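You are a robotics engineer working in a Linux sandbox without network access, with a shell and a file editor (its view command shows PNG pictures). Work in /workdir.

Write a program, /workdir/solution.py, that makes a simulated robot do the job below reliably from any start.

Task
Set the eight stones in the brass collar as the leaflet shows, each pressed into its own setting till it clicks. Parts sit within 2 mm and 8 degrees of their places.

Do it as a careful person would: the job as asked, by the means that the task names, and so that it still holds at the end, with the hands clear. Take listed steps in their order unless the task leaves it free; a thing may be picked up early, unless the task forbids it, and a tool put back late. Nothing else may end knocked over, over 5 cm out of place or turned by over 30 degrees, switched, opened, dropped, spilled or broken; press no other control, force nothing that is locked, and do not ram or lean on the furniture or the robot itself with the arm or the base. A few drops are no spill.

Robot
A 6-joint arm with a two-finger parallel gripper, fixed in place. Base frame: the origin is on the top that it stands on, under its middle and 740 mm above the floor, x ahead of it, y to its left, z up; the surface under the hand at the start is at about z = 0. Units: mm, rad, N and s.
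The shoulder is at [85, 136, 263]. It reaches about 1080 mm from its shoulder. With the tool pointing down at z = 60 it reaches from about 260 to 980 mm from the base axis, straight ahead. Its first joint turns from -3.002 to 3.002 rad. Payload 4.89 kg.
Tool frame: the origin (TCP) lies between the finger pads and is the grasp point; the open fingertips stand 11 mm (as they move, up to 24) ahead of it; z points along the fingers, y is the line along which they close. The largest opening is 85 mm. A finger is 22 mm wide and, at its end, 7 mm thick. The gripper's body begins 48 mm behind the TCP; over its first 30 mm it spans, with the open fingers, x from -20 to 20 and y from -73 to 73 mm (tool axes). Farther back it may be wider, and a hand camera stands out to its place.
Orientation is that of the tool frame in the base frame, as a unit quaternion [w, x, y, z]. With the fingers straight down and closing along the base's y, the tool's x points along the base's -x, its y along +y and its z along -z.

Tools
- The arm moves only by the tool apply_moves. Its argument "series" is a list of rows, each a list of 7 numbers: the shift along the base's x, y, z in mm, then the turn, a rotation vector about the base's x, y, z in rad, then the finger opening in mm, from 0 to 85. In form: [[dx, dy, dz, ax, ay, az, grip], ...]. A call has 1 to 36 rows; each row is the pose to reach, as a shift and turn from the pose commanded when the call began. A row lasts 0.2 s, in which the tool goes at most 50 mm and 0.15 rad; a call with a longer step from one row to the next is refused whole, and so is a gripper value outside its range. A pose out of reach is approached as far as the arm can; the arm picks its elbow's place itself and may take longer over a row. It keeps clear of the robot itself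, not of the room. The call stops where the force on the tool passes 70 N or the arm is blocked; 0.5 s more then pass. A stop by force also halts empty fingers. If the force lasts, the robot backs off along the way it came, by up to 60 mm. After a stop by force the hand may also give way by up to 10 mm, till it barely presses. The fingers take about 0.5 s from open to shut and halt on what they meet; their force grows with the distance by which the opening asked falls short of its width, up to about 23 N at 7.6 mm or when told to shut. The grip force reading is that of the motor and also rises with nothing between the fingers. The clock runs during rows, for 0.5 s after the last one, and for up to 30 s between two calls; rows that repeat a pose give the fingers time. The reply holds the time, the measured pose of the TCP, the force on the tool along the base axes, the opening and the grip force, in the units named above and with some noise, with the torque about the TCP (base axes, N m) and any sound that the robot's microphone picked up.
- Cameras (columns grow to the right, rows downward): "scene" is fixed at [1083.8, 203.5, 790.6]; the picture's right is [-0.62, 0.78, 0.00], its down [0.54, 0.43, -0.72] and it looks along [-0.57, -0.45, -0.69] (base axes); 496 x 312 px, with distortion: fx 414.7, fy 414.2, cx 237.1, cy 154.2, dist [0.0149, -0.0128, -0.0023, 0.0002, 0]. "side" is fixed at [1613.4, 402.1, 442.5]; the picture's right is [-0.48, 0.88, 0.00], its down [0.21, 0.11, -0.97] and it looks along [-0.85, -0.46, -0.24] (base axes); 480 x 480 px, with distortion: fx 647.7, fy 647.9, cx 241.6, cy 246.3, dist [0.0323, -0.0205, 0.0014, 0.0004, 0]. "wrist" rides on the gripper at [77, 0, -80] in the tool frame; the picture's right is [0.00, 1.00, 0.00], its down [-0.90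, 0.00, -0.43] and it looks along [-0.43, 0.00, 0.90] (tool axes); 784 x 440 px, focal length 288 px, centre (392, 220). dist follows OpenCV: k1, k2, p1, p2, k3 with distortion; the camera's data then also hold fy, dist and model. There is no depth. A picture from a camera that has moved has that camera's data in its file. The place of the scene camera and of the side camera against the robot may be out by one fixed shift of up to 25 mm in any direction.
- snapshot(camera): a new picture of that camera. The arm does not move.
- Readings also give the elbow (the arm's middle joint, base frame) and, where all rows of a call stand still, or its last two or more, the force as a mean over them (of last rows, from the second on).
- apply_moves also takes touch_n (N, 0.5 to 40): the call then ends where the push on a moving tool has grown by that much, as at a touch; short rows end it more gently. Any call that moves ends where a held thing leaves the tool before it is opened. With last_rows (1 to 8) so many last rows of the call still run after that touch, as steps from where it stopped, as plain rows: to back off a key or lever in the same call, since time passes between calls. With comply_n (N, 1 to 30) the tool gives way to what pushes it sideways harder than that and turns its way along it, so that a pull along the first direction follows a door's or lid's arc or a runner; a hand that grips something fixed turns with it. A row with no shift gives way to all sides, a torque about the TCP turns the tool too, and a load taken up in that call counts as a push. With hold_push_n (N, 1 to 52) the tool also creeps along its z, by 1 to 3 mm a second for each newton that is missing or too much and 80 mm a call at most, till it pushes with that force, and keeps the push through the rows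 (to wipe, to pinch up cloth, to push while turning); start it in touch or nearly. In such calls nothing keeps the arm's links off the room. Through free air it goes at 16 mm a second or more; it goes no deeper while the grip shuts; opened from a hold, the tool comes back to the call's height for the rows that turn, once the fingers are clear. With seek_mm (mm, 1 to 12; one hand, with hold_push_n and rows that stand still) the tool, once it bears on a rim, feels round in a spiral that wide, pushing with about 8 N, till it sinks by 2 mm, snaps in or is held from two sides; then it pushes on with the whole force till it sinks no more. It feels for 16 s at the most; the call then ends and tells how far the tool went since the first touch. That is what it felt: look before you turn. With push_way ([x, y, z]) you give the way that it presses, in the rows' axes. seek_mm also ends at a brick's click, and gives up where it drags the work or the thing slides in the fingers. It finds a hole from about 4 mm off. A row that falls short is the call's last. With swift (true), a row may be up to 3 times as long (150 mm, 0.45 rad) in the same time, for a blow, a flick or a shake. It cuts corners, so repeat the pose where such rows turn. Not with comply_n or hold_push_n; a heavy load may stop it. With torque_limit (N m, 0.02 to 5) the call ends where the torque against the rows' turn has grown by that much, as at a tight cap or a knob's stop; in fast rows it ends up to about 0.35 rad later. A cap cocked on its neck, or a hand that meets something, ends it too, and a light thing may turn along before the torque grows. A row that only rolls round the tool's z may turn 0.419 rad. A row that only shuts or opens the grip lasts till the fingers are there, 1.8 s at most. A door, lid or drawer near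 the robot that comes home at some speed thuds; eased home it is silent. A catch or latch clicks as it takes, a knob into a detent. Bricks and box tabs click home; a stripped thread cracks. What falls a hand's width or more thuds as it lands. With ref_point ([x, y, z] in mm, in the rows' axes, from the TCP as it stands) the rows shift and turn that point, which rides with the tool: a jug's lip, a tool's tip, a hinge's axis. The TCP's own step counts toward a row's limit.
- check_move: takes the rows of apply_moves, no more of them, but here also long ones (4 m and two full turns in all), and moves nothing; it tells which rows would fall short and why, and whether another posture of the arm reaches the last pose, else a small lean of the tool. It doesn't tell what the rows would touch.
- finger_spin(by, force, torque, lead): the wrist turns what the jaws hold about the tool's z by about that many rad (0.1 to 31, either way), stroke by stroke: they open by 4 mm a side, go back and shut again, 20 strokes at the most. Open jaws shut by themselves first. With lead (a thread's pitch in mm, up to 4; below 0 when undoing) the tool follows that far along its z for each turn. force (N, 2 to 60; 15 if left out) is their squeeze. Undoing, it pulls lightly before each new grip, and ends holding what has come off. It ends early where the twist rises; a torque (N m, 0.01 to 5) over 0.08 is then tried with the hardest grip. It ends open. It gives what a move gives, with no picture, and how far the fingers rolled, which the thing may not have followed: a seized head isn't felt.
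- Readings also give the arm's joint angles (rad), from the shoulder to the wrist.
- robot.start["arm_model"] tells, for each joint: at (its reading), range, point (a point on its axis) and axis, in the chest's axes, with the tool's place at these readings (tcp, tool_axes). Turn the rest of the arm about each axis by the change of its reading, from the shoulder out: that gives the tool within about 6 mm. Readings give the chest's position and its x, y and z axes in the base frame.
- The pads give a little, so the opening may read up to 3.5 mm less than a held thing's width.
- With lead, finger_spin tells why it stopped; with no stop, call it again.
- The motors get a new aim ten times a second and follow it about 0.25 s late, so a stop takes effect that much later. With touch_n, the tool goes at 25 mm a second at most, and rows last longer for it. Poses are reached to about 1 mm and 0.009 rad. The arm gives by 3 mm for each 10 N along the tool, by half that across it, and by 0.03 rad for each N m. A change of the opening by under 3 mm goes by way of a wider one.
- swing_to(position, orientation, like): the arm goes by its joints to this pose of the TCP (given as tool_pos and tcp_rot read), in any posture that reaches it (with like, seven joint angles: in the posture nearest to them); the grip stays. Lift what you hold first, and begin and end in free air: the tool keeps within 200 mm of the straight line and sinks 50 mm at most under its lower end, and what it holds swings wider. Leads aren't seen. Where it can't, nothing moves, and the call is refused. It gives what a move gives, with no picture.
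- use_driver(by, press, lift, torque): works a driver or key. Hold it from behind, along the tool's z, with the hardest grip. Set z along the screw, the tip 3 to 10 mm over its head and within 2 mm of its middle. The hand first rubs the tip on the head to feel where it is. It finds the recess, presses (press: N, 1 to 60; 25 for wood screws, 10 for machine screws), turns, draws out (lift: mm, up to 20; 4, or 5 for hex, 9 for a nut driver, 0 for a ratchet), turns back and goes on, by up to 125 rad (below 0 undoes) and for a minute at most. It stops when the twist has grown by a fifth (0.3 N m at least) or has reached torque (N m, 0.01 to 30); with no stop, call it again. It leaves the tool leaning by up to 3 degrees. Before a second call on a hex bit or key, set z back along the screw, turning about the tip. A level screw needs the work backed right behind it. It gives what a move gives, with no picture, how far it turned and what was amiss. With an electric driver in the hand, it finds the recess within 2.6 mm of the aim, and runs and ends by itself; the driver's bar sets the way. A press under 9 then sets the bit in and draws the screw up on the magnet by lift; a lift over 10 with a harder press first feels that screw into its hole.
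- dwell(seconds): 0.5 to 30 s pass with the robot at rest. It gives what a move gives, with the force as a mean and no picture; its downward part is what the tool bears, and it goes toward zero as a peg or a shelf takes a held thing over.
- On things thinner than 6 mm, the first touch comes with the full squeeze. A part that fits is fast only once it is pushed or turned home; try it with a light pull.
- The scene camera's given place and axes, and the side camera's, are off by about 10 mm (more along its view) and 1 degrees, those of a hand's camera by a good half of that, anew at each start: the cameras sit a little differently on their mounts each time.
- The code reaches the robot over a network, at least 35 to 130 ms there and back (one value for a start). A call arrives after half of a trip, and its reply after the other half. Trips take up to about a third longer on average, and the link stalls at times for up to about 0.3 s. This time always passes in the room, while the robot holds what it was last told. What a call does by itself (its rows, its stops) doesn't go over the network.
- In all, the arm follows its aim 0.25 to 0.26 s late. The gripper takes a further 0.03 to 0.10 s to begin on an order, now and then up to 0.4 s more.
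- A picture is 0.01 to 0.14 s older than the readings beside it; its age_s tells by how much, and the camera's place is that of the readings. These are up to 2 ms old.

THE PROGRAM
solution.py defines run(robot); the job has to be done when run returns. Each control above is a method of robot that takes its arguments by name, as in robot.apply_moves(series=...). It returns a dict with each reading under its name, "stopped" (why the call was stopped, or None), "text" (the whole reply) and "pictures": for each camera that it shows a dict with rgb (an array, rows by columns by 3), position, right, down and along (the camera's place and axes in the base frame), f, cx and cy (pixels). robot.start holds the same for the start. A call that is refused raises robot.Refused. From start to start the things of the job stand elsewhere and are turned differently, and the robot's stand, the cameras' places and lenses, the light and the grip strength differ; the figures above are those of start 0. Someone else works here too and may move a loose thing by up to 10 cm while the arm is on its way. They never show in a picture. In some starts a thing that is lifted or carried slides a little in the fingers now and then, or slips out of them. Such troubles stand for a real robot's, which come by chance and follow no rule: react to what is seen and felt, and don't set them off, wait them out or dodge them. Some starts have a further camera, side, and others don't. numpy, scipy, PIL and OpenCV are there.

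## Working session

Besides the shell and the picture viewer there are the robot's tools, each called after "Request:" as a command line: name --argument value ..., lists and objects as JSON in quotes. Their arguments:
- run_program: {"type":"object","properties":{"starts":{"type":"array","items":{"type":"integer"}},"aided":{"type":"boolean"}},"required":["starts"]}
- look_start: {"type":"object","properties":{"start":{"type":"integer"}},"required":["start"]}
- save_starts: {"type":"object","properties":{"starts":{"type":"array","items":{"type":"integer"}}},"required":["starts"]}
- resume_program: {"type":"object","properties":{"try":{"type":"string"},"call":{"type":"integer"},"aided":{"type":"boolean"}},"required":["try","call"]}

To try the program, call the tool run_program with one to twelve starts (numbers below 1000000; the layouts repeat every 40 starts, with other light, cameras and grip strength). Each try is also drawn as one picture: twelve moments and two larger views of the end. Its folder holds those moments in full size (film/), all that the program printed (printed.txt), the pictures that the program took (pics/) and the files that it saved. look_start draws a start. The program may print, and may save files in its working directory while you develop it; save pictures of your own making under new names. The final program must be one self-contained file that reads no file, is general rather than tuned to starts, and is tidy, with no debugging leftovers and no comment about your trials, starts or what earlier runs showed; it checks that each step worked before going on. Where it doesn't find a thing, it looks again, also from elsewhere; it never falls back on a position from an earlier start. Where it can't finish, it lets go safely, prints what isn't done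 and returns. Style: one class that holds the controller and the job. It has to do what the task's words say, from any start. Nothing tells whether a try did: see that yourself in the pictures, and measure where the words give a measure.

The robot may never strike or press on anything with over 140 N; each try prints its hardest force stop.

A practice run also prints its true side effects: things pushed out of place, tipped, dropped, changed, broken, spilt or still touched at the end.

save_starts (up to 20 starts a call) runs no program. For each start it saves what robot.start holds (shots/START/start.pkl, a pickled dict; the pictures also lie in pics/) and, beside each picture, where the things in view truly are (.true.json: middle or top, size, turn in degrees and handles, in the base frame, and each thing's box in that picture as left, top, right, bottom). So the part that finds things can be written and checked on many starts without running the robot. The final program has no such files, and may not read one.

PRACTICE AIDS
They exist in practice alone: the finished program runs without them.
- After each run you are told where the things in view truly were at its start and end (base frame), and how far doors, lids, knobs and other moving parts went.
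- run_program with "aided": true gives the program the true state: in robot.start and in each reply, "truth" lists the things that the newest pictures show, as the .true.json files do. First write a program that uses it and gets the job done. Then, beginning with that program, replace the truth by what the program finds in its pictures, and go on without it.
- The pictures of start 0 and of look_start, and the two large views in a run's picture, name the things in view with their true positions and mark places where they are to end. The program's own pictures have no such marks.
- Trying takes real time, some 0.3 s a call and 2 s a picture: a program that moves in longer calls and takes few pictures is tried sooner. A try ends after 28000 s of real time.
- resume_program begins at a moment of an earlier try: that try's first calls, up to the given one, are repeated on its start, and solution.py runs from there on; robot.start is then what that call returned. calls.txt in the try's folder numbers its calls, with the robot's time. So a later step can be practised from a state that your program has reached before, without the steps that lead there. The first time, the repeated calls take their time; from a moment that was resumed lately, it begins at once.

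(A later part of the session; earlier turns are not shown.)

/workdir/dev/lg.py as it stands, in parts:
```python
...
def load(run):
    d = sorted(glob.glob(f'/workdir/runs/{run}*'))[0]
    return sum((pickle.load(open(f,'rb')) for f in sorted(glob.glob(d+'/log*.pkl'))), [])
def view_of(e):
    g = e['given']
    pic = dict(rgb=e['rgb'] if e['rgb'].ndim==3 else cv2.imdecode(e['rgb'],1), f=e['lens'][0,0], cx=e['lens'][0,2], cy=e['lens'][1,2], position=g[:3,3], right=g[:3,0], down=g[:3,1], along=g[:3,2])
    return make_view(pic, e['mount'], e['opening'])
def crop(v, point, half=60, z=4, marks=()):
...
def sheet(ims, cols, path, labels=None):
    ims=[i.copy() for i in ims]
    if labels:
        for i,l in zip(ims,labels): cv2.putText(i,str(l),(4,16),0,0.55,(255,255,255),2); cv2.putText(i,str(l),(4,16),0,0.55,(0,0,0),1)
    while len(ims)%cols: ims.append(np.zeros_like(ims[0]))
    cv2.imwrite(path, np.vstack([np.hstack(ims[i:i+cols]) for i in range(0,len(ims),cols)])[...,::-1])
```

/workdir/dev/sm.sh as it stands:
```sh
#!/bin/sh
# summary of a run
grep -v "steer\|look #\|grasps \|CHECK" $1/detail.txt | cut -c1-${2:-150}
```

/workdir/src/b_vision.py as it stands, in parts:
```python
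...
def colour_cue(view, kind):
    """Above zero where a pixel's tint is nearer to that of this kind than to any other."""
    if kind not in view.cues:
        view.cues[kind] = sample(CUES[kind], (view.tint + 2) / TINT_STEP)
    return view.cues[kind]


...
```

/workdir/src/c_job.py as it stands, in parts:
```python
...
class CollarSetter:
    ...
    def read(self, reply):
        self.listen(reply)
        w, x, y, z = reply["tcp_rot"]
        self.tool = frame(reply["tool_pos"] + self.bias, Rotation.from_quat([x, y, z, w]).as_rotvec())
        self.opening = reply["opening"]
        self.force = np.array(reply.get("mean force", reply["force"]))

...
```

```bash
cd /workdir; sh dev/sm.sh runs/017_start7 170 | tail -120
```

```text
      MEASURE coral tilt 2 q 0.96 0.0s
      WAY [19.2] [tilt 2 z 19.7 q [0.96 0.92 0.82]] [tilt 177 z 16.0 q [0.99 0.97 0.78]]
      refit coral n=2 [357.3 -351.5 19.2 yaw 22.0 tilt 0.0] q 0.97 (free z 19.9 tilt 2 q 0.94) | err [ 0.3  0.5 -0.3] tilt 0
      refit coral n=3 [357.3 -351.6 19.2 yaw 22.2 tilt 0.0] q 0.82 (free z 19.9 tilt 2 q 0.81) | err [ 0.3  0.4 -0.3] tilt 0
   t=358.9 PICK cost 67.3 ready False cramped False lean 0 tilt 180
   t=366.9 held [ 0.25  0.   15.17] op 27.6 width 27.3
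   t=366.9 ASIDE
   t=371.3 heard None stop stopped in row 6: the force on the tool changed by as much a z 44.0 F [-0.6, 0.8, -0.1] op 27.6
      aside lean 0
== FLIP coral 2
      MEASURE coral tilt 3 q 0.84 0.0s
      WAY [19.2] [tilt 3 z 19.1 q [0.94 0.83 0.91]] [tilt 178 z 15.3 q [0.96 0.83 0.68]]
      refit coral n=2 [356.6 -351.0 19.2 yaw 22.7 tilt 0.0] q 0.82 (free z 19.3 tilt 3 q 0.83) | err [ 0.6 -0.  -0.3] tilt 0
      refit coral n=3 [356.8 -351.0 19.2 yaw 22.9 tilt 0.0] q 0.81 (free z 19.3 tilt 2 q 0.80) | err [ 0.8  0.  -0.3] tilt 0
   t=384.1 PICK cost 67.3 ready False cramped False lean 0 tilt 180
   t=392.4 held [-0.23 -0.   14.49] op 27.7 width 27.3
   t=392.4 ASIDE
   t=396.7 heard None stop stopped in row 6: the force on the tool changed by as much a z 43.5 F [0.7, 0.2, 0.3] op 27.7
      aside lean 0
== FLIP coral 3
      MEASURE coral tilt 30 q 0.64 1.1s
      WAY [19.2] [tilt 12 z 16.4 q [0.94 0.66 0.52]] [tilt 167 z 13.4 q [0.94 0.66 0.54]]
      refit coral n=2 [356.5 -351.2 19.2 yaw -97.4 tilt 0.0] q 0.87 (free z 19.0 tilt 3 q 0.84) | err [ 0.5 -0.2 -0.3] tilt 0
      refit coral n=3 [356.5 -351.2 19.2 yaw -97.3 tilt 0.0] q 0.80 (free z 19.2 tilt 2 q 0.87) | err [ 0.5 -0.2 -0.3] tilt 0
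   t=411.1 PICK cost 67.3 ready False cramped False lean 0 tilt 180
   t=418.6 held [-0.22  0.   14.7 ] op 27.3 width 27.3
   t=418.6 ASIDE
   t=423.0 heard None stop stopped in row 6: the force on the tool changed by as much a z 43.7 F [-0.5, 1.2, 0.4] op 27.3
      aside lean 0
== t=425.5 coral clicks 2
      MEASURE coral tilt 11 q 0.61 1.1s
      WAY [19.2] [tilt 2 z 19.1 q [0.92 0.81 0.92]] [tilt 161 z 12.3 q [0.8  0.56 0.57]]
      refit coral n=2 [356.4 -351.2 19.2 yaw 22.3 tilt 0.0] q 0.84 (free z 19.2 tilt 3 q 0.80) | err [ 0.4 -0.2 -0.3] tilt 0
      refit coral n=3 [356.5 -351.2 19.2 yaw 22.4 tilt 0.0] q 0.83 (free z 19.3 tilt 2 q 0.80) | err [ 0.5 -0.2 -0.3] tilt 0
   t=437.6 PICK cost 0.1 ready True cramped False lean 0 tilt 0
   t=444.9 held [ 0.4  -0.   28.24] op 23.9 width 23.6
      HOLD coral True moved [ 0.33 -0.3  -0.  ] turn -0.0 q 0.71
      collar [388.1 -319.4 16.5 yaw -45.2 tilt 0.0] moved [[0.8, 1.0], [0.7, 1.0], [0.8, 1.2]]
   t=456.6 heard snap stop  z 45.5 F [-0.1, 0.9, -1.5] op 23.9
== FLIP lapis 0
      MEASURE lapis tilt 1 q 0.91 0.1s
      refit lapis n=2 [567.1 -691.2 0.0 yaw 48.0 tilt 0.0] q 0.93 (free z 0.7 tilt 1 q 0.93) | err [ 1.1 -0.2 -0.5] tilt 0
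      refit lapis n=3 [567.0 -691.2 0.0 yaw 48.1 tilt 0.0] q 0.87 (free z 0.9 tilt 0 q 0.93) | err [ 1.  -0.2 -0.5] tilt 0
   t=470.9 PICK cost 13.8 ready False cramped False lean 17 tilt 0
   t=478.7 held [-8.74  0.   27.8 ] op 20.1 width 19.5
   t=478.7 ASIDE
   t=485.3 heard None stop stopped in row 5: the force on the tool changed by as much a z 47.8 F [0.5, 0.1, 0.0] op 20.1
      aside lean 17
== FLIP lapis 1
      MEASURE lapis tilt 1 q 0.92 0.1s
      WAY [19.2] [tilt 2 z 20.6 q [0.72 0.99 0.97]] [tilt 178 z 17.6 q [0.89 0.88 0.58]]
      refit lapis n=2 [355.7 -352.0 19.2 yaw 47.8 tilt 0.0] q 0.97 (free z 21.0 tilt 1 q 0.92) | err [ 0.8 -0.  -0.3] tilt 0
      refit lapis n=3 [355.7 -352.0 19.2 yaw 48.3 tilt 0.0] q 0.94 (free z 21.1 tilt 1 q 0.92) | err [ 0.7 -0.  -0.3] tilt 0
   t=499.0 PICK cost 62.0 ready False cramped False lean 0 tilt 180
   t=506.4 held [-0.61  0.   15.49] op 20.0 width 19.5
   t=506.4 ASIDE
   t=510.8 heard None stop stopped in row 6: the force on the tool changed by as much a z 43.9 F [0.1, 0.6, -0.6] op 20.0
      aside lean 0
== FLIP lapis 2
      MEASURE lapis tilt 3 q 0.97 0.1s
      WAY [19.2] [tilt 3 z 20.1 q [0.98 0.97 0.92]] [tilt 176 z 16.9 q [0.98 0.9  0.71]]
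      refit lapis n=2 [357.0 -351.3 19.2 yaw 48.5 tilt 0.0] q 0.97 (free z 20.5 tilt 3 q 0.98) | err [ 1.  -0.3 -0.3] tilt 0
      refit lapis n=3 [356.9 -351.3 19.2 yaw 48.6 tilt 0.0] q 0.90 (free z 20.3 tilt 3 q 0.91) | err [ 0.9 -0.3 -0.3] tilt 0
   t=524.0 PICK cost 62.0 ready False cramped False lean 0 tilt 180
   t=534.4 held [-0.63 -0.   15.68] op 20.2 width 19.5
   t=534.4 ASIDE
   t=538.8 heard None stop stopped in row 6: the force on the tool changed by as much a z 44.1 F [0.0, -0.2, 0.3] op 20.2
      aside lean 0
== FLIP lapis 3
      MEASURE lapis tilt 4 q 0.98 0.1s
      WAY [19.2] [tilt 4 z 19.7 q [0.99 1.   0.91]] [tilt 175 z 16.4 q [0.99 0.93 0.62]]
      refit lapis n=2 [356.8 -351.5 19.2 yaw 49.3 tilt 0.0] q 0.98 (free z 20.1 tilt 4 q 0.99) | err [ 0.8  0.5 -0.3] tilt 0
      refit lapis n=3 [356.6 -351.5 19.2 yaw 49.4 tilt 0.0] q 0.78 (free z 20.4 tilt 4 q 0.91) | err [ 0.6  0.5 -0.3] tilt 0
   t=552.1 PICK cost 62.0 ready False cramped False lean 0 tilt 180
   t=558.0 held [ 0.47  0.   15.6 ] op 19.8 width 19.5
   t=558.0 ASIDE
   t=562.3 heard None stop stopped in row 6: the force on the tool changed by as much a z 44.1 F [0.1, 0.3, 0.3] op 19.8
      aside lean 0
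== t=564.8 lapis clicks 3
      MEASURE lapis tilt 3 q 0.98 0.1s
      WAY [19.2] [tilt 4 z 19.8 q [0.98 0.99 0.98]] [tilt 176 z 16.6 q [0.98 0.92 0.66]]
      refit lapis n=2 [356.4 -350.8 19.2 yaw 49.2 tilt 0.0] q 0.94 (free z 20.2 tilt 3 q 0.97) | err [ 1.4  0.2 -0.3] tilt 0
      refit lapis n=3 [356.2 -350.9 19.2 yaw 49.4 tilt 0.0] q 0.88 (free z 20.4 tilt 3 q 0.97) | err [ 1.2  0.1 -0.3] tilt 0
   t=574.2 PICK cost 0.2 ready True cramped False lean 0 tilt 0
   t=580.6 held [-0.05 -0.   28.03] op 20.0 width 19.5
      HOLD lapis True moved [ 0.28 -0.1  -0.  ] turn 0.5 q 0.84
      collar [388.6 -319.6 16.5 yaw -45.1 tilt 0.0] moved [[0.5, -0.1], [0.7, -0.1], [0.5, -0.3]]
   t=594.5 heard snap stop  z 44.8 F [0.0, 0.1, -1.2] op 20.0
== FLIP jade 0
      MEASURE jade tilt 1 q 0.81 0.0s
      WAY [0. 4.] [tilt 2 z 4.0 q [0.84 0.77 0.91]] [tilt 179 z 1.7 q [0.86 0.87 0.86]]
      refit jade n=2 [271.4 -162.4 4.0 yaw -11.4 tilt 0.0] q 0.74 (free z 4.4 tilt 1 q 0.80) | err [ 0.4 -0.4 -0.5] tilt 0
      refit jade n=3 [271.3 -162.5 4.0 yaw -6.4 tilt 0.0] q 0.77 (free z 4.9 tilt 2 q 0.81) | err [ 0.3 -0.5 -0.5] tilt 0
   t=611.5 PICK cost 26.1 ready False cramped False lean 9 tilt 0
   t=618.1 heard None stop stopped in row 3: the force on the tool passed its limit at  z 40.9 F [-0.4, 0.1, 5.4] op 0.0
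      pick failed: op 0.0 width 17.6 off [ 1.28 -2.44  4.94]
Trouble: stopped in row 3: the force on the tool passed its limit at 70 N (the readings are from after the stop)
== t=619.2 jade clicks 4
      MEASURE jade tilt 0 q 0.82 0.0s
      WAY [0. 4.] [tilt 1 z 4.4 q [0.91 0.71 0.89]] [tilt 180 z 1.9 q [0.87 0.83 0.87]]
      refit jade n=2 [268.8 -157.4 4.0 yaw -8.5 tilt 0.0] q 0.72 (free z 5.0 tilt 1 q 0.79) | err [ 0.8  0.6 -0.5] tilt 0
      refit jade n=3 [268.6 -157.5 4.0 yaw -5.0 tilt 0.0] q 0.77 (free z 4.5 tilt 0 q 0.80) | err [ 0.6  0.5 -0.5] tilt 0
   t=633.4 PICK cost 17.0 ready False cramped False lean 26 tilt 0
   t=637.9 heard None stop stopped in row 3: the force on the tool changed by as much a z 35.1 F [0.5, -0.9, -0.5] op 25.5
   t=643.5 held [10.93  0.   29.77] op 18.4 width 17.6
   t=643.5 ASIDE
   t=649.1 heard None stop stopped in row 6: the force on the tool changed by as much a z 49.1 F [0.6, 0.3, 0.8] op 18.4
      aside lean 26
== t=651.6 jade clicks 4
      MEASURE jade tilt 0 q 0.94 0.0s
      WAY [19.2] [tilt 0 z 19.4 q [0.94 0.98 0.76]] [tilt 179 z 16.4 q [0.96 0.91 0.84]]
      refit jade n=2 [356.5 -349.6 19.2 yaw 14.7 tilt 0.0] q 0.91 (free z 20.0 tilt 0 q 0.97) | err [ 0.5  0.4 -0.3] tilt 0
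      refit jade n=3 [356.5 -349.7 19.2 yaw 26.3 tilt 0.0] q 0.86 (free z 20.3 tilt 0 q 0.90) | err [ 0.5  0.3 -0.3] tilt 0
   t=662.0 PICK cost 0.0 ready True cramped False lean 0 tilt 0
   t=669.8 held [-0.44  0.   28.32] op 17.9 width 17.6
      HOLD jade True moved [-0.16 -0.01  0.  ] turn -0.1 q 0.70
      collar [388.8 -319.5 16.5 yaw -45.0 tilt 0.0] moved [[0.1, 0.2], [0.3, 0.2], [0.1, -0.0]]
   t=682.3 heard snap stop  z 45.1 F [-0.8, -0.7, 0.0] op 17.9
All eight stones are set.
END t 688.8 clicks 5 looks 104
```

View /workdir/start0/pics/000_scene.png

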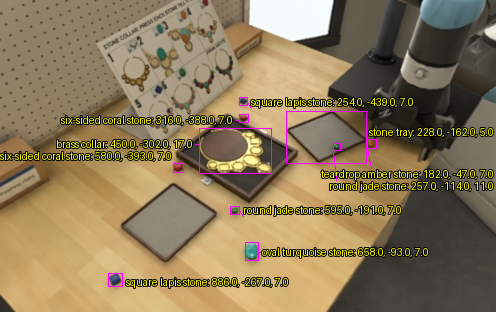

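```bash
cd /workdir; ls runs/017_start7 runs/017_start7/*/ | head -60; cat runs/017_start7/calls.txt | tail -5; cat shots/7/*wrist.true.json 2>/dev/null | head -50; ls shots/7 shots/7/*
```

```text
runs/017_start7:
calls.txt
detail.txt
film
film.png
log00.pkl
log01.pkl
pics
printed.txt
solution.py

runs/017_start7/film/:
00_0s.png
01_38s.png
02_60s.png
03_98s.png
04_136s.png
05_169s.png
06_238s.png
07_297s.png
08_409s.png
09_559s.png
10_620s.png
11_689s.png

runs/017_start7/pics/:
000_scene.json
000_scene.png
000_side.json
000_side.png
000_wrist.json
000_wrist.png
005_wrist.json
005_wrist.png
009_wrist.json
009_wrist.png
014_wrist.json
014_wrist.png
018_wrist.json
018_wrist.png
023_wrist.json
023_wrist.png
027_wrist.json
027_wrist.png
032_wrist.json
032_wrist.png
036_wrist.json
036_wrist.png
041_wrist.json
041_wrist.png
045_wrist.json
045_wrist.png
050_wrist.json
050_wrist.png
054_wrist.json
054_wrist.png
059_wrist.json
059_wrist.png
079_wrist.json
079_wrist.png
765 685.7 s apply_moves
766 687.1 s apply_moves
767 687.9 s apply_moves
768 688.0 s snapshot
769 688.8 s apply_moves
shots/7/start.pkl

shots/7:
pics
start.pkl

shots/7/pics:
000_scene.json
000_scene.png
000_scene.true.json
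000_side.json
000_side.png
000_side.true.json
000_wrist.json
000_wrist.png
000_wrist.true.json
```

```bash
cd /workdir; grep -n "t=611.5" -B12 -A8 runs/017_start7/detail.txt | cut -c1-200; awk '$2>603 && $2<621' runs/017_start7/calls.txt; cat runs/017_start7/printed.txt | tail -30 | cut -c1-250
```

```text
357-      MEASURE jade tilt 1 q 0.81 0.0s
358-    look #92 t=606.4 look_at/look_aslant tool [328.04 -74.24  66.96]
359-      WAY [0. 4.] [tilt 2 z 4.0 q [0.84 0.77 0.91]] [tilt 179 z 1.7 q [0.86 0.87 0.86]]
360-      refit jade n=2 [271.4 -162.4 4.0 yaw -11.4 tilt 0.0] q 0.74 (free z 4.4 tilt 1 q 0.80) | err [ 0.4 -0.4 -0.5] tilt 0
361-      grasps 134 best cost 26.4 ready False open 8.0 lean 9 1.5s
362-        CHECK would fall short: row 3, 4, 5, 6 (row 3: the arm would meet the robot's body; short by 16.0 mm and 0.07 rad; no clear posture reaches the last pose from here; it does with the tool t
363-        CHECK would fall short: row 4, 5, 6, 7, 8 (row 4: the arm would meet the robot's body; short by 11.0 mm and 0.052 rad; no clear posture reaches the last pose from here; it does with the to
364-        CHECK would fall short: row 10 (row 10: the arm would meet the robot's body; short by 16.0 mm and 0.0 rad; no clear posture reaches the last pose from here; it does with the tool turned by
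365-        CHECK would fall short: row 7 (row 7: the arm would meet the robot's body; short by 17.0 mm and 0.0 rad; no clear posture reaches the last pose from here; it does with the tool turned by [
366-        CHECK would fall short: row 7 (row 7: the arm would meet the robot's body; short by 17.0 mm and 0.0 rad; no clear posture reaches the last pose from here; it does with the tool turned by [
367-        CHECK would fall short: row 9 (row 9: the arm would meet the robot's body; short by 11.0 mm and 0.0 rad; no clear posture reaches the last pose from here; it does with the tool turned by [
368-        CHECK would fall short: row 4, 5, 6, 7, 8 (row 4: the arm would meet the robot's body; short by 11.0 mm and 0.07 rad; another posture of the arm reaches the last pose)
369:    look #93 t=611.5 approach/set_stone tool [ 272.68 -162.71   61.11]
370-      refit jade n=3 [271.3 -162.5 4.0 yaw -6.4 tilt 0.0] q 0.77 (free z 4.9 tilt 2 q 0.81) | err [ 0.3 -0.5 -0.5] tilt 0
371-      grasps 137 best cost 26.1 ready False open 8.0 lean 9 1.5s
372:   t=611.5 PICK cost 26.1 ready False cramped False lean 9 tilt 0
373-   t=618.1 heard None stop stopped in row 3: the force on the tool passed its limit at  z 40.9 F [-0.4, 0.1, 5.4] op 0.0
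374-      pick failed: op 0.0 width 17.6 off [ 1.28 -2.44  4.94]
375-Trouble: stopped in row 3: the force on the tool passed its limit at 70 N (the readings are from after the stop)
376-== t=619.2 jade clicks 4
377-    look #94 t=621.0 look_at/inspect tool [ 269.15 -217.06   91.04]
378-    look #95 t=624.3 look_at/look_aslant tool [ 313.58 -142.81   64.15]
379-      MEASURE jade tilt 0 q 0.82 0.0s
380-        CHECK would fall short: row 5 (row 5: the arm would meet the robot's body; short by 6.0 mm and 0.105 rad; no clear posture reaches the last pose from here; it does with the tool turned by 
670 603.4 s apply_moves
671 603.5 s snapshot
672 603.6 s check_move
673 605.6 s apply_moves
674 606.4 s apply_moves
675 606.5 s snapshot
676 608.2 s check_move
677 608.3 s check_move
678 608.3 s check_move
679 608.4 s check_move
680 608.5 s check_move
681 608.6 s check_move
682 608.7 s check_move
683 608.7 s check_move
684 610.7 s apply_moves
685 611.5 s apply_moves
686 611.5 s snapshot
687 614.4 s apply_moves
688 615.2 s apply_moves
689 616.6 s apply_moves
690 618.1 s apply_moves
691 619.2 s apply_moves
692 619.3 s check_move
693 620.3 s apply_moves
All eight stones are set.
END t 688.8 clicks 5 looks 104
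```

```bash
cd /workdir; cat dev/u8.py; sh dev/sm.sh runs/017_start2 170 | grep -v "^      \(refit\|MEASURE\|WAY\|aside\)" | tail -70
```

```text
exec(open('/workdir/dev/lg.py').read())
L=load('017_start7')
ims=[];lab=[]
for i,e in enumerate(L):
    if 595<e['t']<635:
        v=view_of(e); ims.append(crop(v,(271,-162,10),55,3)); lab.append(f"{i} {e['t']}")
        if 'ground' in e:
            c,m,k,p=e['ground']; g=cv2.applyColorMap((m.astype(float)*12).clip(0,255).astype(np.uint8),cv2.COLORMAP_VIRIDIS)[::-1,:,::-1].copy()
            for q in apply(p,STONES[k].outline): cv2.circle(g,(int((q[0]-c[0])*2+120),int(120-(q[1]-c[1])*2)),0,(255,0,0),-1)
            ims.append(cv2.resize(g,(330,330),interpolation=cv2.INTER_NEAREST)); lab.append('ground')
ims=ims[:8];lab=lab[:8]
n=0
for i,e in enumerate(L):
    if 'way' in e and i in (i0:=[j for j,x in enumerate(L) if 'way' in x])[:16:4]:
        v=view_of(e); k,p,f=e['way']; ims.append(crop(v,apply(p,(0,0,6.5)),33,5)); lab.append(f"low {np.degrees(np.arccos(-unit(apply(p,(0,0,6.5))-v.camera[:3,3])[2])):.0f}")
sheet(ims,4,'dev/o.png',lab)
== FLIP coral 2
   t=401.4 PICK cost 67.3 ready False cramped False lean 0 tilt 180
   t=412.0 held [ 0.43  0.   15.01] op 27.4 width 27.3
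   t=412.0 ASIDE
   t=416.6 heard None stop stopped in row 6: the force on the tool changed by as much a z 43.8 F [0.8, 0.7, 0.5] op 27.4
== FLIP coral 3
   t=431.4 PICK cost 67.3 ready False cramped False lean 0 tilt 180
   t=439.7 held [-0.55  0.   14.69] op 27.8 width 27.3
   t=439.7 ASIDE
   t=444.1 heard None stop stopped in row 6: the force on the tool changed by as much a z 43.0 F [0.2, 0.5, -0.3] op 27.8
== t=446.7 coral clicks 2
   t=457.4 PICK cost 0.1 ready True cramped False lean 0 tilt 0
   t=465.6 held [-0.83  0.   28.36] op 24.0 width 23.6
      HOLD coral True moved [-0.06  0.14 -0.  ] turn -0.5 q 0.65
      collar [532.0 104.9 16.7 yaw 45.2 tilt 0.0] moved [[-0.6, 0.4], [-0.6, 0.7], [-0.3, 0.4]]
   t=475.4 heard snap stop  z 44.9 F [-0.9, 0.7, 0.4] op 24.0
== FLIP lapis 0
   t=488.5 PICK cost 0.2 ready True cramped False lean 0 tilt 0
   t=495.3 held [-0.4   0.   28.08] op 20.1 width 19.5
   t=495.3 ASIDE
   t=500.5 heard None stop stopped in row 6: the force on the tool changed by as much a z 46.7 F [0.4, 0.3, 0.8] op 20.1
== FLIP lapis 1
   t=515.3 PICK cost 31.6 ready False cramped False lean 54 tilt 142
   t=522.0 held [-3.84 -0.   19.86] op 19.8 width 19.5
   t=522.0 ASIDE
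   t=527.4 heard None stop stopped in row 6: the force on the tool changed by as much a z 49.4 F [0.7, 0.9, -0.6] op 19.8
== FLIP lapis 2
   t=550.3 PICK cost 45.3 ready False cramped False lean 42 tilt 143
   t=558.0 held [ 3.57  0.   21.58] op 20.1 width 19.5
   t=558.0 ASIDE
   t=563.6 heard None stop stopped in row 5: the force on the tool changed by as much a z 49.5 F [0.1, 0.0, 1.2] op 20.1
== FLIP lapis 3
   t=576.9 PICK cost 62.0 ready False cramped False lean 0 tilt 180
   t=586.0 held [-0.57  0.   15.14] op 20.0 width 19.5
   t=586.0 ASIDE
   t=590.6 heard None stop stopped in row 6: the force on the tool changed by as much a z 44.3 F [0.4, -0.7, 0.7] op 20.0
== t=593.6 lapis clicks 3
   t=603.8 PICK cost 0.2 ready True cramped False lean 0 tilt 0
   t=609.4 held [-0.23 -0.   28.6 ] op 20.2 width 19.5
      HOLD lapis True moved [-0.21  0.11  0.  ] turn -0.4 q 0.93
      collar [532.0 104.7 16.7 yaw 45.2 tilt 0.0] moved [[-0.0, -0.1], [-0.0, -0.2], [-0.1, -0.1]]
   t=622.2 heard snap stop  z 45.4 F [-1.7, -0.2, 4.1] op 20.2
== FLIP jade 0
   t=633.3 PICK cost 12.9 ready False cramped False lean 9 tilt 0
   t=639.6 held [-4.84  0.   28.61] op 17.4 width 17.6
   t=639.6 ASIDE
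   t=645.6 heard None stop stopped in row 5: the force on the tool changed by as much a z 47.8 F [0.5, 0.0, 0.2] op 17.4
== FLIP jade 1
   t=660.6 PICK cost 60.5 ready False cramped False lean 0 tilt 180
   t=667.6 held [ 0.52  0.   15.48] op 18.2 width 17.6
   t=667.6 ASIDE
   t=672.2 heard None stop stopped in row 6: the force on the tool changed by as much a z 43.7 F [0.3, -0.1, 0.2] op 18.2
== FLIP jade 2
   t=686.1 PICK cost 60.5 ready False cramped False lean 0 tilt 180
   t=696.2 held [-1.21  0.   14.34] op 17.7 width 17.6
   t=696.2 ASIDE
   t=700.7 heard None stop stopped in row 6: the force on the tool changed by as much a z 43.1 F [0.0, -0.4, 0.4] op 17.7
== FLIP jade 3
   t=714.4 PICK cost 60.5 ready False cramped False lean 0 tilt 180
   t=724.4 held [-0.04  0.   14.75] op 17.6 width 17.6
   t=724.4 ASIDE
   t=728.9 heard None stop stopped in row 6: the force on the tool changed by as much a z 43.3 F [-0.3, 0.7, 0.8] op 17.6
== t=731.5 jade clicks 4
   t=742.1 PICK cost 0.0 ready True cramped False lean 0 tilt 0
   t=748.5 held [-0.27 -0.   28.53] op 17.6 width 17.6
      HOLD jade True moved [-0.3  0.2 -0. ] turn -0.1 q 0.71
      collar [532.0 104.6 16.7 yaw 45.1 tilt 0.0] moved [[0.1, -0.0], [0.1, -0.2], [-0.0, -0.0]]
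   t=763.1 heard snap stop  z 44.9 F [0.8, 1.5, 0.8] op 17.6
All eight stones are set.
END t 769.9 clicks 5 looks 113
```

```bash
cd /workdir; python3 - <<'E'
exec(open('/workdir/dev/lg.py').read())
L=load('017_start7')
e=L[93]; v=view_of(e)
print(v.tool.round(2), e['opening'])
print([t for t in e['truth'] if 'tray' in t['name'] or 'jade' in t['name']])
print([t for t in L[94]['truth'] if 'tray' in t['name'] or 'jade' in t['name']])
ims=[crop(view_of(L[i]),(271,-162,10),110,2) for i in (90,91,93,94)]
sheet(ims,2,'dev/o.png')
E
grep -n "FLIP lapis 1" -A40 runs/017_start2/detail.txt | grep -v "steer\|CHECK" | cut -c1-200
```

```text
[[ 1.9000e-01  9.8000e-01  3.0000e-02  2.7268e+02]
 [ 9.7000e-01 -2.0000e-01  1.5000e-01 -1.6271e+02]
 [ 1.5000e-01  0.0000e+00 -9.9000e-01  6.1110e+01]
 [ 0.0000e+00  0.0000e+00  0.0000e+00  1.0000e+00]] 31.5
[{'name': 'round jade stone', 'centre': [493.0, -415.0, 7.0], 'size': [18.0, 18.0, 13.0], 'yaw': -111.0, 'tilt': 0, 'foot_top_z': [0.0, 13.0]}, {'name': 'round jade stone', 'centre': [271.0, -162.0, 11.0], 'size': [18.0, 18.0, 13.0], 'yaw': 171.0, 'tilt': 0, 'foot_top_z': [4.0, 17.0]}, {'name': 'stone tray', 'centre': [263.0, -73.0, 5.0], 'size': [170.0, 150.0, 9.0], 'yaw': 137.0, 'tilt': 0, 'foot_top_z': [0.0, 9.0]}]
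[{'name': 'round jade stone', 'centre': [493.0, -415.0, 7.0], 'size': [18.0, 18.0, 13.0], 'yaw': -111.0, 'tilt': 0, 'foot_top_z': [0.0, 13.0]}, {'name': 'round jade stone', 'centre': [268.0, -158.0, 11.0], 'size': [18.0, 18.0, 13.0], 'yaw': 170.0, 'tilt': 0, 'foot_top_z': [4.0, 17.0]}, {'name': 'stone tray', 'centre': [262.0, -70.0, 5.0], 'size': [170.0, 150.0, 9.0], 'yaw': 136.0, 'tilt': 0, 'foot_top_z': [0.0, 9.0]}, {'name': 'stone tray', 'centre': [580.0, -499.0, 5.0], 'size': [170.0, 150.0, 9.0], 'yaw': 133.0, 'tilt': 0, 'foot_top_z': [0.0, 9.0]}]
284:== FLIP lapis 1
285-    look #74 t=505.5 look_at/inspect tool [583.87 118.51 108.85]
286-    look #75 t=507.8 look_at/look_aslant tool [541.75  27.7   81.33]
287-      MEASURE lapis tilt 141 q 0.87 1.1s
288-    look #76 t=511.1 look_at/look_aslant tool [536.03  12.22  59.67]
289-      WAY [19.2] [tilt 142 z 13.5 q [0.7  0.94 0.53]] [tilt 38 z 14.5 q [0.7  0.94 0.53]]
290-      refit lapis n=2 [565.0 74.9 20.5 yaw 118.1 tilt 38.1] q 0.71 (free z 14.9 tilt 38 q 0.71) | err [ 0.4 -0.8 -0.4] tilt 0 WRONG
291-      grasps 76 best cost 32.3 ready False open 8.0 lean 54 0.4s
292-    look #77 t=515.3 approach/set_stone tool [568.13  81.86  66.69]
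293-      refit lapis n=3 [564.7 74.7 20.9 yaw 118.4 tilt 38.1] q 0.57 (free z 15.4 tilt 38 q 0.57) | err [ 0.2 -1.   0.1] tilt 0 WRONG
294-      grasps 76 best cost 31.5 ready False open 8.0 lean 41 0.5s
295-   t=515.3 PICK cost 31.6 ready False cramped False lean 54 tilt 142
296-   t=522.0 held [-3.84 -0.   19.86] op 19.8 width 19.5
297-   t=522.0 ASIDE
298-   t=527.4 heard None stop stopped in row 6: the force on the tool changed by as much a z 49.4 F [0.7, 0.9, -0.6] op 19.8
299-      aside lean 3
300-== FLIP lapis 2
301-    look #78 t=532.1 look_at/inspect tool [581.82 116.56 110.5 ]
302-    look #79 t=534.3 look_at/look_aslant tool [546.37  32.41  80.37]
303-      MEASURE lapis tilt 37 q 0.84 1.1s
304-    look #80 t=537.6 look_at/look_aslant tool [538.41  13.89  57.23]
305-      WAY [19.2] [tilt 36 z 13.8 q [0.88 0.9  0.53]] [tilt 144 z 12.9 q [0.88 0.91 0.53]]
306-      refit lapis n=2 [568.3 78.6 20.2 yaw -166.0 tilt 36.9] q 0.87 (free z 14.0 tilt 37 q 0.87) | err [ 0.1 -0.6 -0.6] tilt 0 WRONG
307-      grasps 76 best cost 52.4 ready False open 8.0 lean 41 0.5s
308-    look #81 t=547.2 approach/set_stone tool [572.34  82.07  70.35]
309-      refit lapis n=3 [568.2 78.7 20.3 yaw -165.7 tilt 36.9] q 0.27 (free z 14.2 tilt 37 q 0.27) | err [ 0.  -0.6 -0.5] tilt 0 WRONG
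310-      grasps 98 best cost 61.2 ready False open 8.0 lean 42 0.6s
311-    look #82 t=550.3 approach/set_stone tool [568.77  84.1   70.52]
312-      refit lapis n=4 [568.1 78.7 20.5 yaw -165.8 tilt 37.2] q 0.26 (free z 14.4 tilt 37 q 0.26) | err [-0.  -0.6 -0.4] tilt 0 WRONG
313-      grasps 98 best cost 45.3 ready False open 8.0 lean 42 0.6s
314-   t=550.3 PICK cost 45.3 ready False cramped False lean 42 tilt 143
315-   t=558.0 held [ 3.57  0.   21.58] op 20.1 width 19.5
316-   t=558.0 ASIDE
317-   t=563.6 heard None stop stopped in row 5: the force on the tool changed by as much a z 49.5 F [0.1, 0.0, 1.2] op 20.1
318-      aside lean 12
319-== FLIP lapis 3
320-    look #83 t=568.4 look_at/inspect tool [541.88  30.15 113.51]
321-    look #84 t=570.8 look_at/look_aslant tool [593.77 120.33  81.79]
322-      MEASURE lapis tilt 2 q 0.98 0.1s
323-    look #85 t=573.0 look_at/look_aslant tool [602.14 137.08  59.12]
324-      WAY [19.2] [tilt 1 z 19.9 q [1.   0.98 0.94]] [tilt 179 z 17.2 q [1.   0.91 0.59]]
```

View /workdir/dev/o.png

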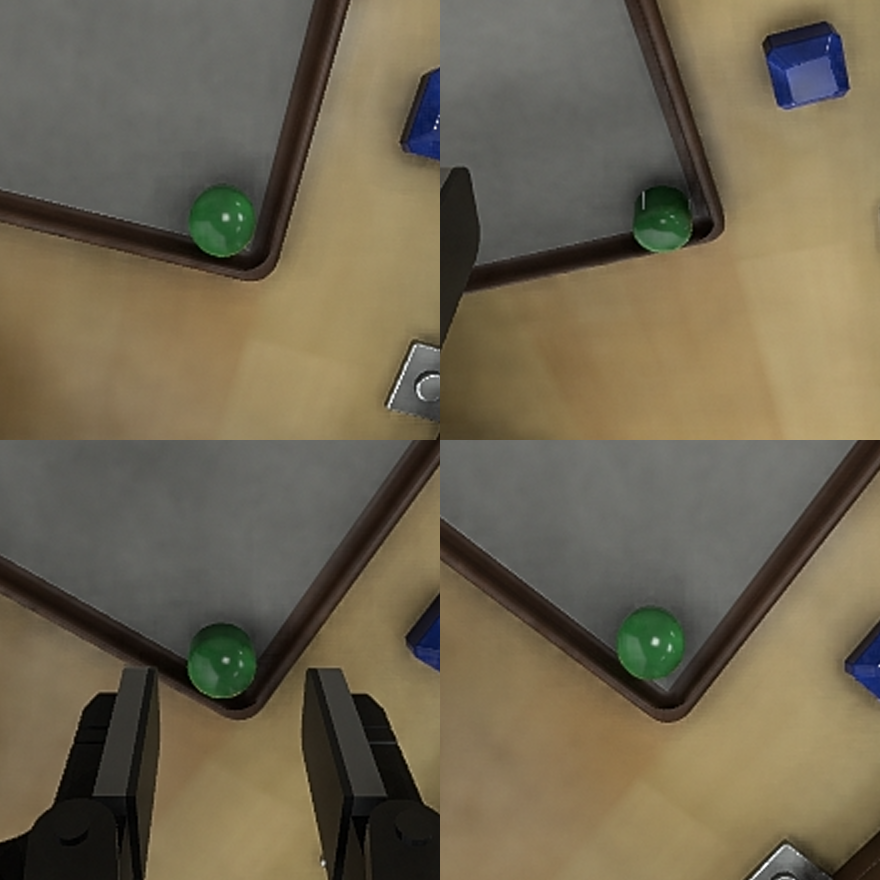

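```bash
cd /workdir; python3 - <<'E'
exec(open('/workdir/dev/lg.py').read())
L=load('017_start2')
ims=[];lab=[]
for i in (74,75,76,77,78,79,80,81):
    e=L[i]; v=view_of(e)
    t=min([t for t in e['truth'] if 'lapis' in t['name']],key=lambda t:norm(np.array(t['centre'][:2])-(566,76)))
    print(i,t)
    im=crop(v,t['centre'],36,4)
    ims.append(im); lab.append(i)
    c=colour_cue(v,'lapis'); v2=SimpleNamespace(**vars(v)); v2.rgb=np.dstack([(c*400+128).clip(0,255)]*3)
    ims.append(crop(v2,t['centre'],36,4)); lab.append('cue')
sheet(ims,4,'dev/o.png',lab)
E
```

```text
74 {'name': 'square lapis stone', 'centre': [563.0, 72.0, 26.0], 'size': [25.0, 25.0, 13.0], 'yaw': 111.0, 'tilt': 0, 'foot_top_z': [19.0, 32.0]}
75 {'name': 'square lapis stone', 'centre': [563.0, 72.0, 26.0], 'size': [25.0, 25.0, 13.0], 'yaw': 111.0, 'tilt': 0, 'foot_top_z': [19.0, 32.0]}
76 {'name': 'square lapis stone', 'centre': [563.0, 72.0, 26.0], 'size': [25.0, 25.0, 13.0], 'yaw': 111.0, 'tilt': 0, 'foot_top_z': [19.0, 32.0]}
77 {'name': 'square lapis stone', 'centre': [563.0, 72.0, 26.0], 'size': [25.0, 25.0, 13.0], 'yaw': 111.0, 'tilt': 0, 'foot_top_z': [19.0, 32.0]}
78 {'name': 'square lapis stone', 'centre': [566.0, 76.0, 26.0], 'size': [25.0, 25.0, 13.0], 'yaw': 111.0, 'tilt': 0, 'foot_top_z': [19.0, 32.0]}
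79 {'name': 'square lapis stone', 'centre': [566.0, 76.0, 26.0], 'size': [25.0, 25.0, 13.0], 'yaw': 111.0, 'tilt': 0, 'foot_top_z': [19.0, 32.0]}
80 {'name': 'square lapis stone', 'centre': [566.0, 76.0, 26.0], 'size': [25.0, 25.0, 13.0], 'yaw': 111.0, 'tilt': 0, 'foot_top_z': [19.0, 32.0]}
81 {'name': 'square lapis stone', 'centre': [566.0, 76.0, 26.0], 'size': [25.0, 25.0, 13.0], 'yaw': 111.0, 'tilt': 0, 'foot_top_z': [19.0, 32.0]}
```

View /workdir/dev/o.png

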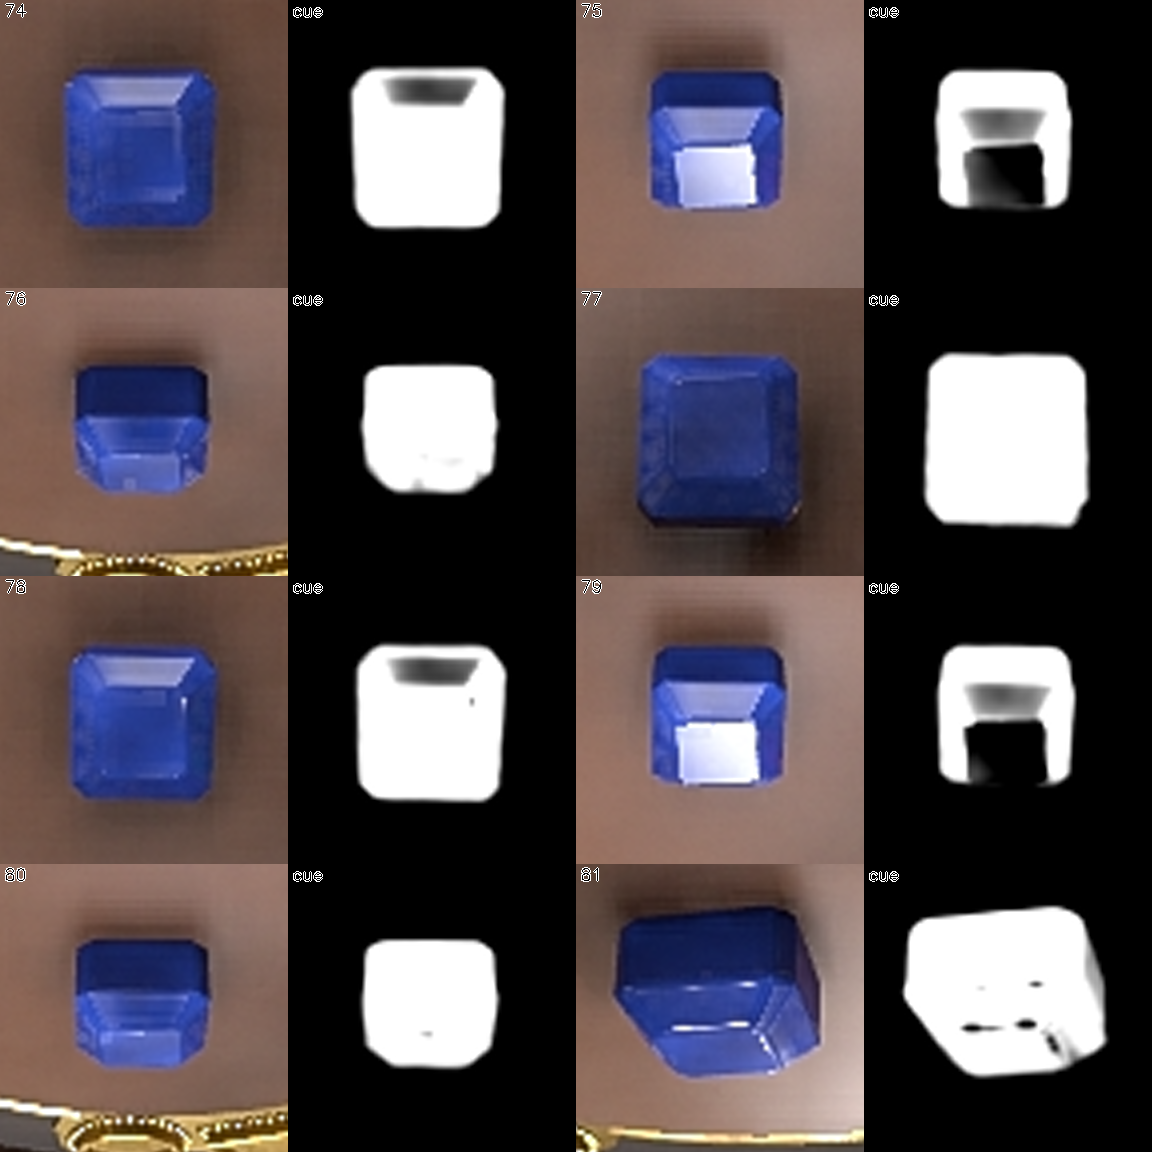

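```bash
cd /workdir; cat dev/u6.py; ls -la runs/01[3-7]*/log* | awk '{print $5,$9}'
```

```text
exec(open('/workdir/dev/lg.py').read())
np.set_printoptions(suppress=True, precision=1, linewidth=220)
import sys
L=load(sys.argv[1]); kinds=sys.argv[2].split(',')
last=None
for i,e in enumerate(L):
    if 'fit' in e and e['fit'][0] in kinds and 'aslant' in e['caller']:
        kind,pose=e['fit']; c=apply(pose,(0,0,6.5))
        t=min([t for t in e['truth'] if kind in t['name']],key=lambda t:norm(np.array(t['centre'])-c))
        print(i,e['t'],kind,c,'tilt',round(np.degrees(tilt_of(pose))),'under',round(underside(kind,pose),1),'| true',t['centre'],t['tilt'],t['foot_top_z'])
10355201 runs/014_start12/log.pkl
9230211 runs/014_start29/log.pkl
9201510 runs/014_start38/log.pkl
9623457 runs/014_start5/log.pkl
31957153 runs/017_start2/log00.pkl
28972614 runs/017_start2/log01.pkl
31075958 runs/017_start7/log00.pkl
23190166 runs/017_start7/log01.pkl
```

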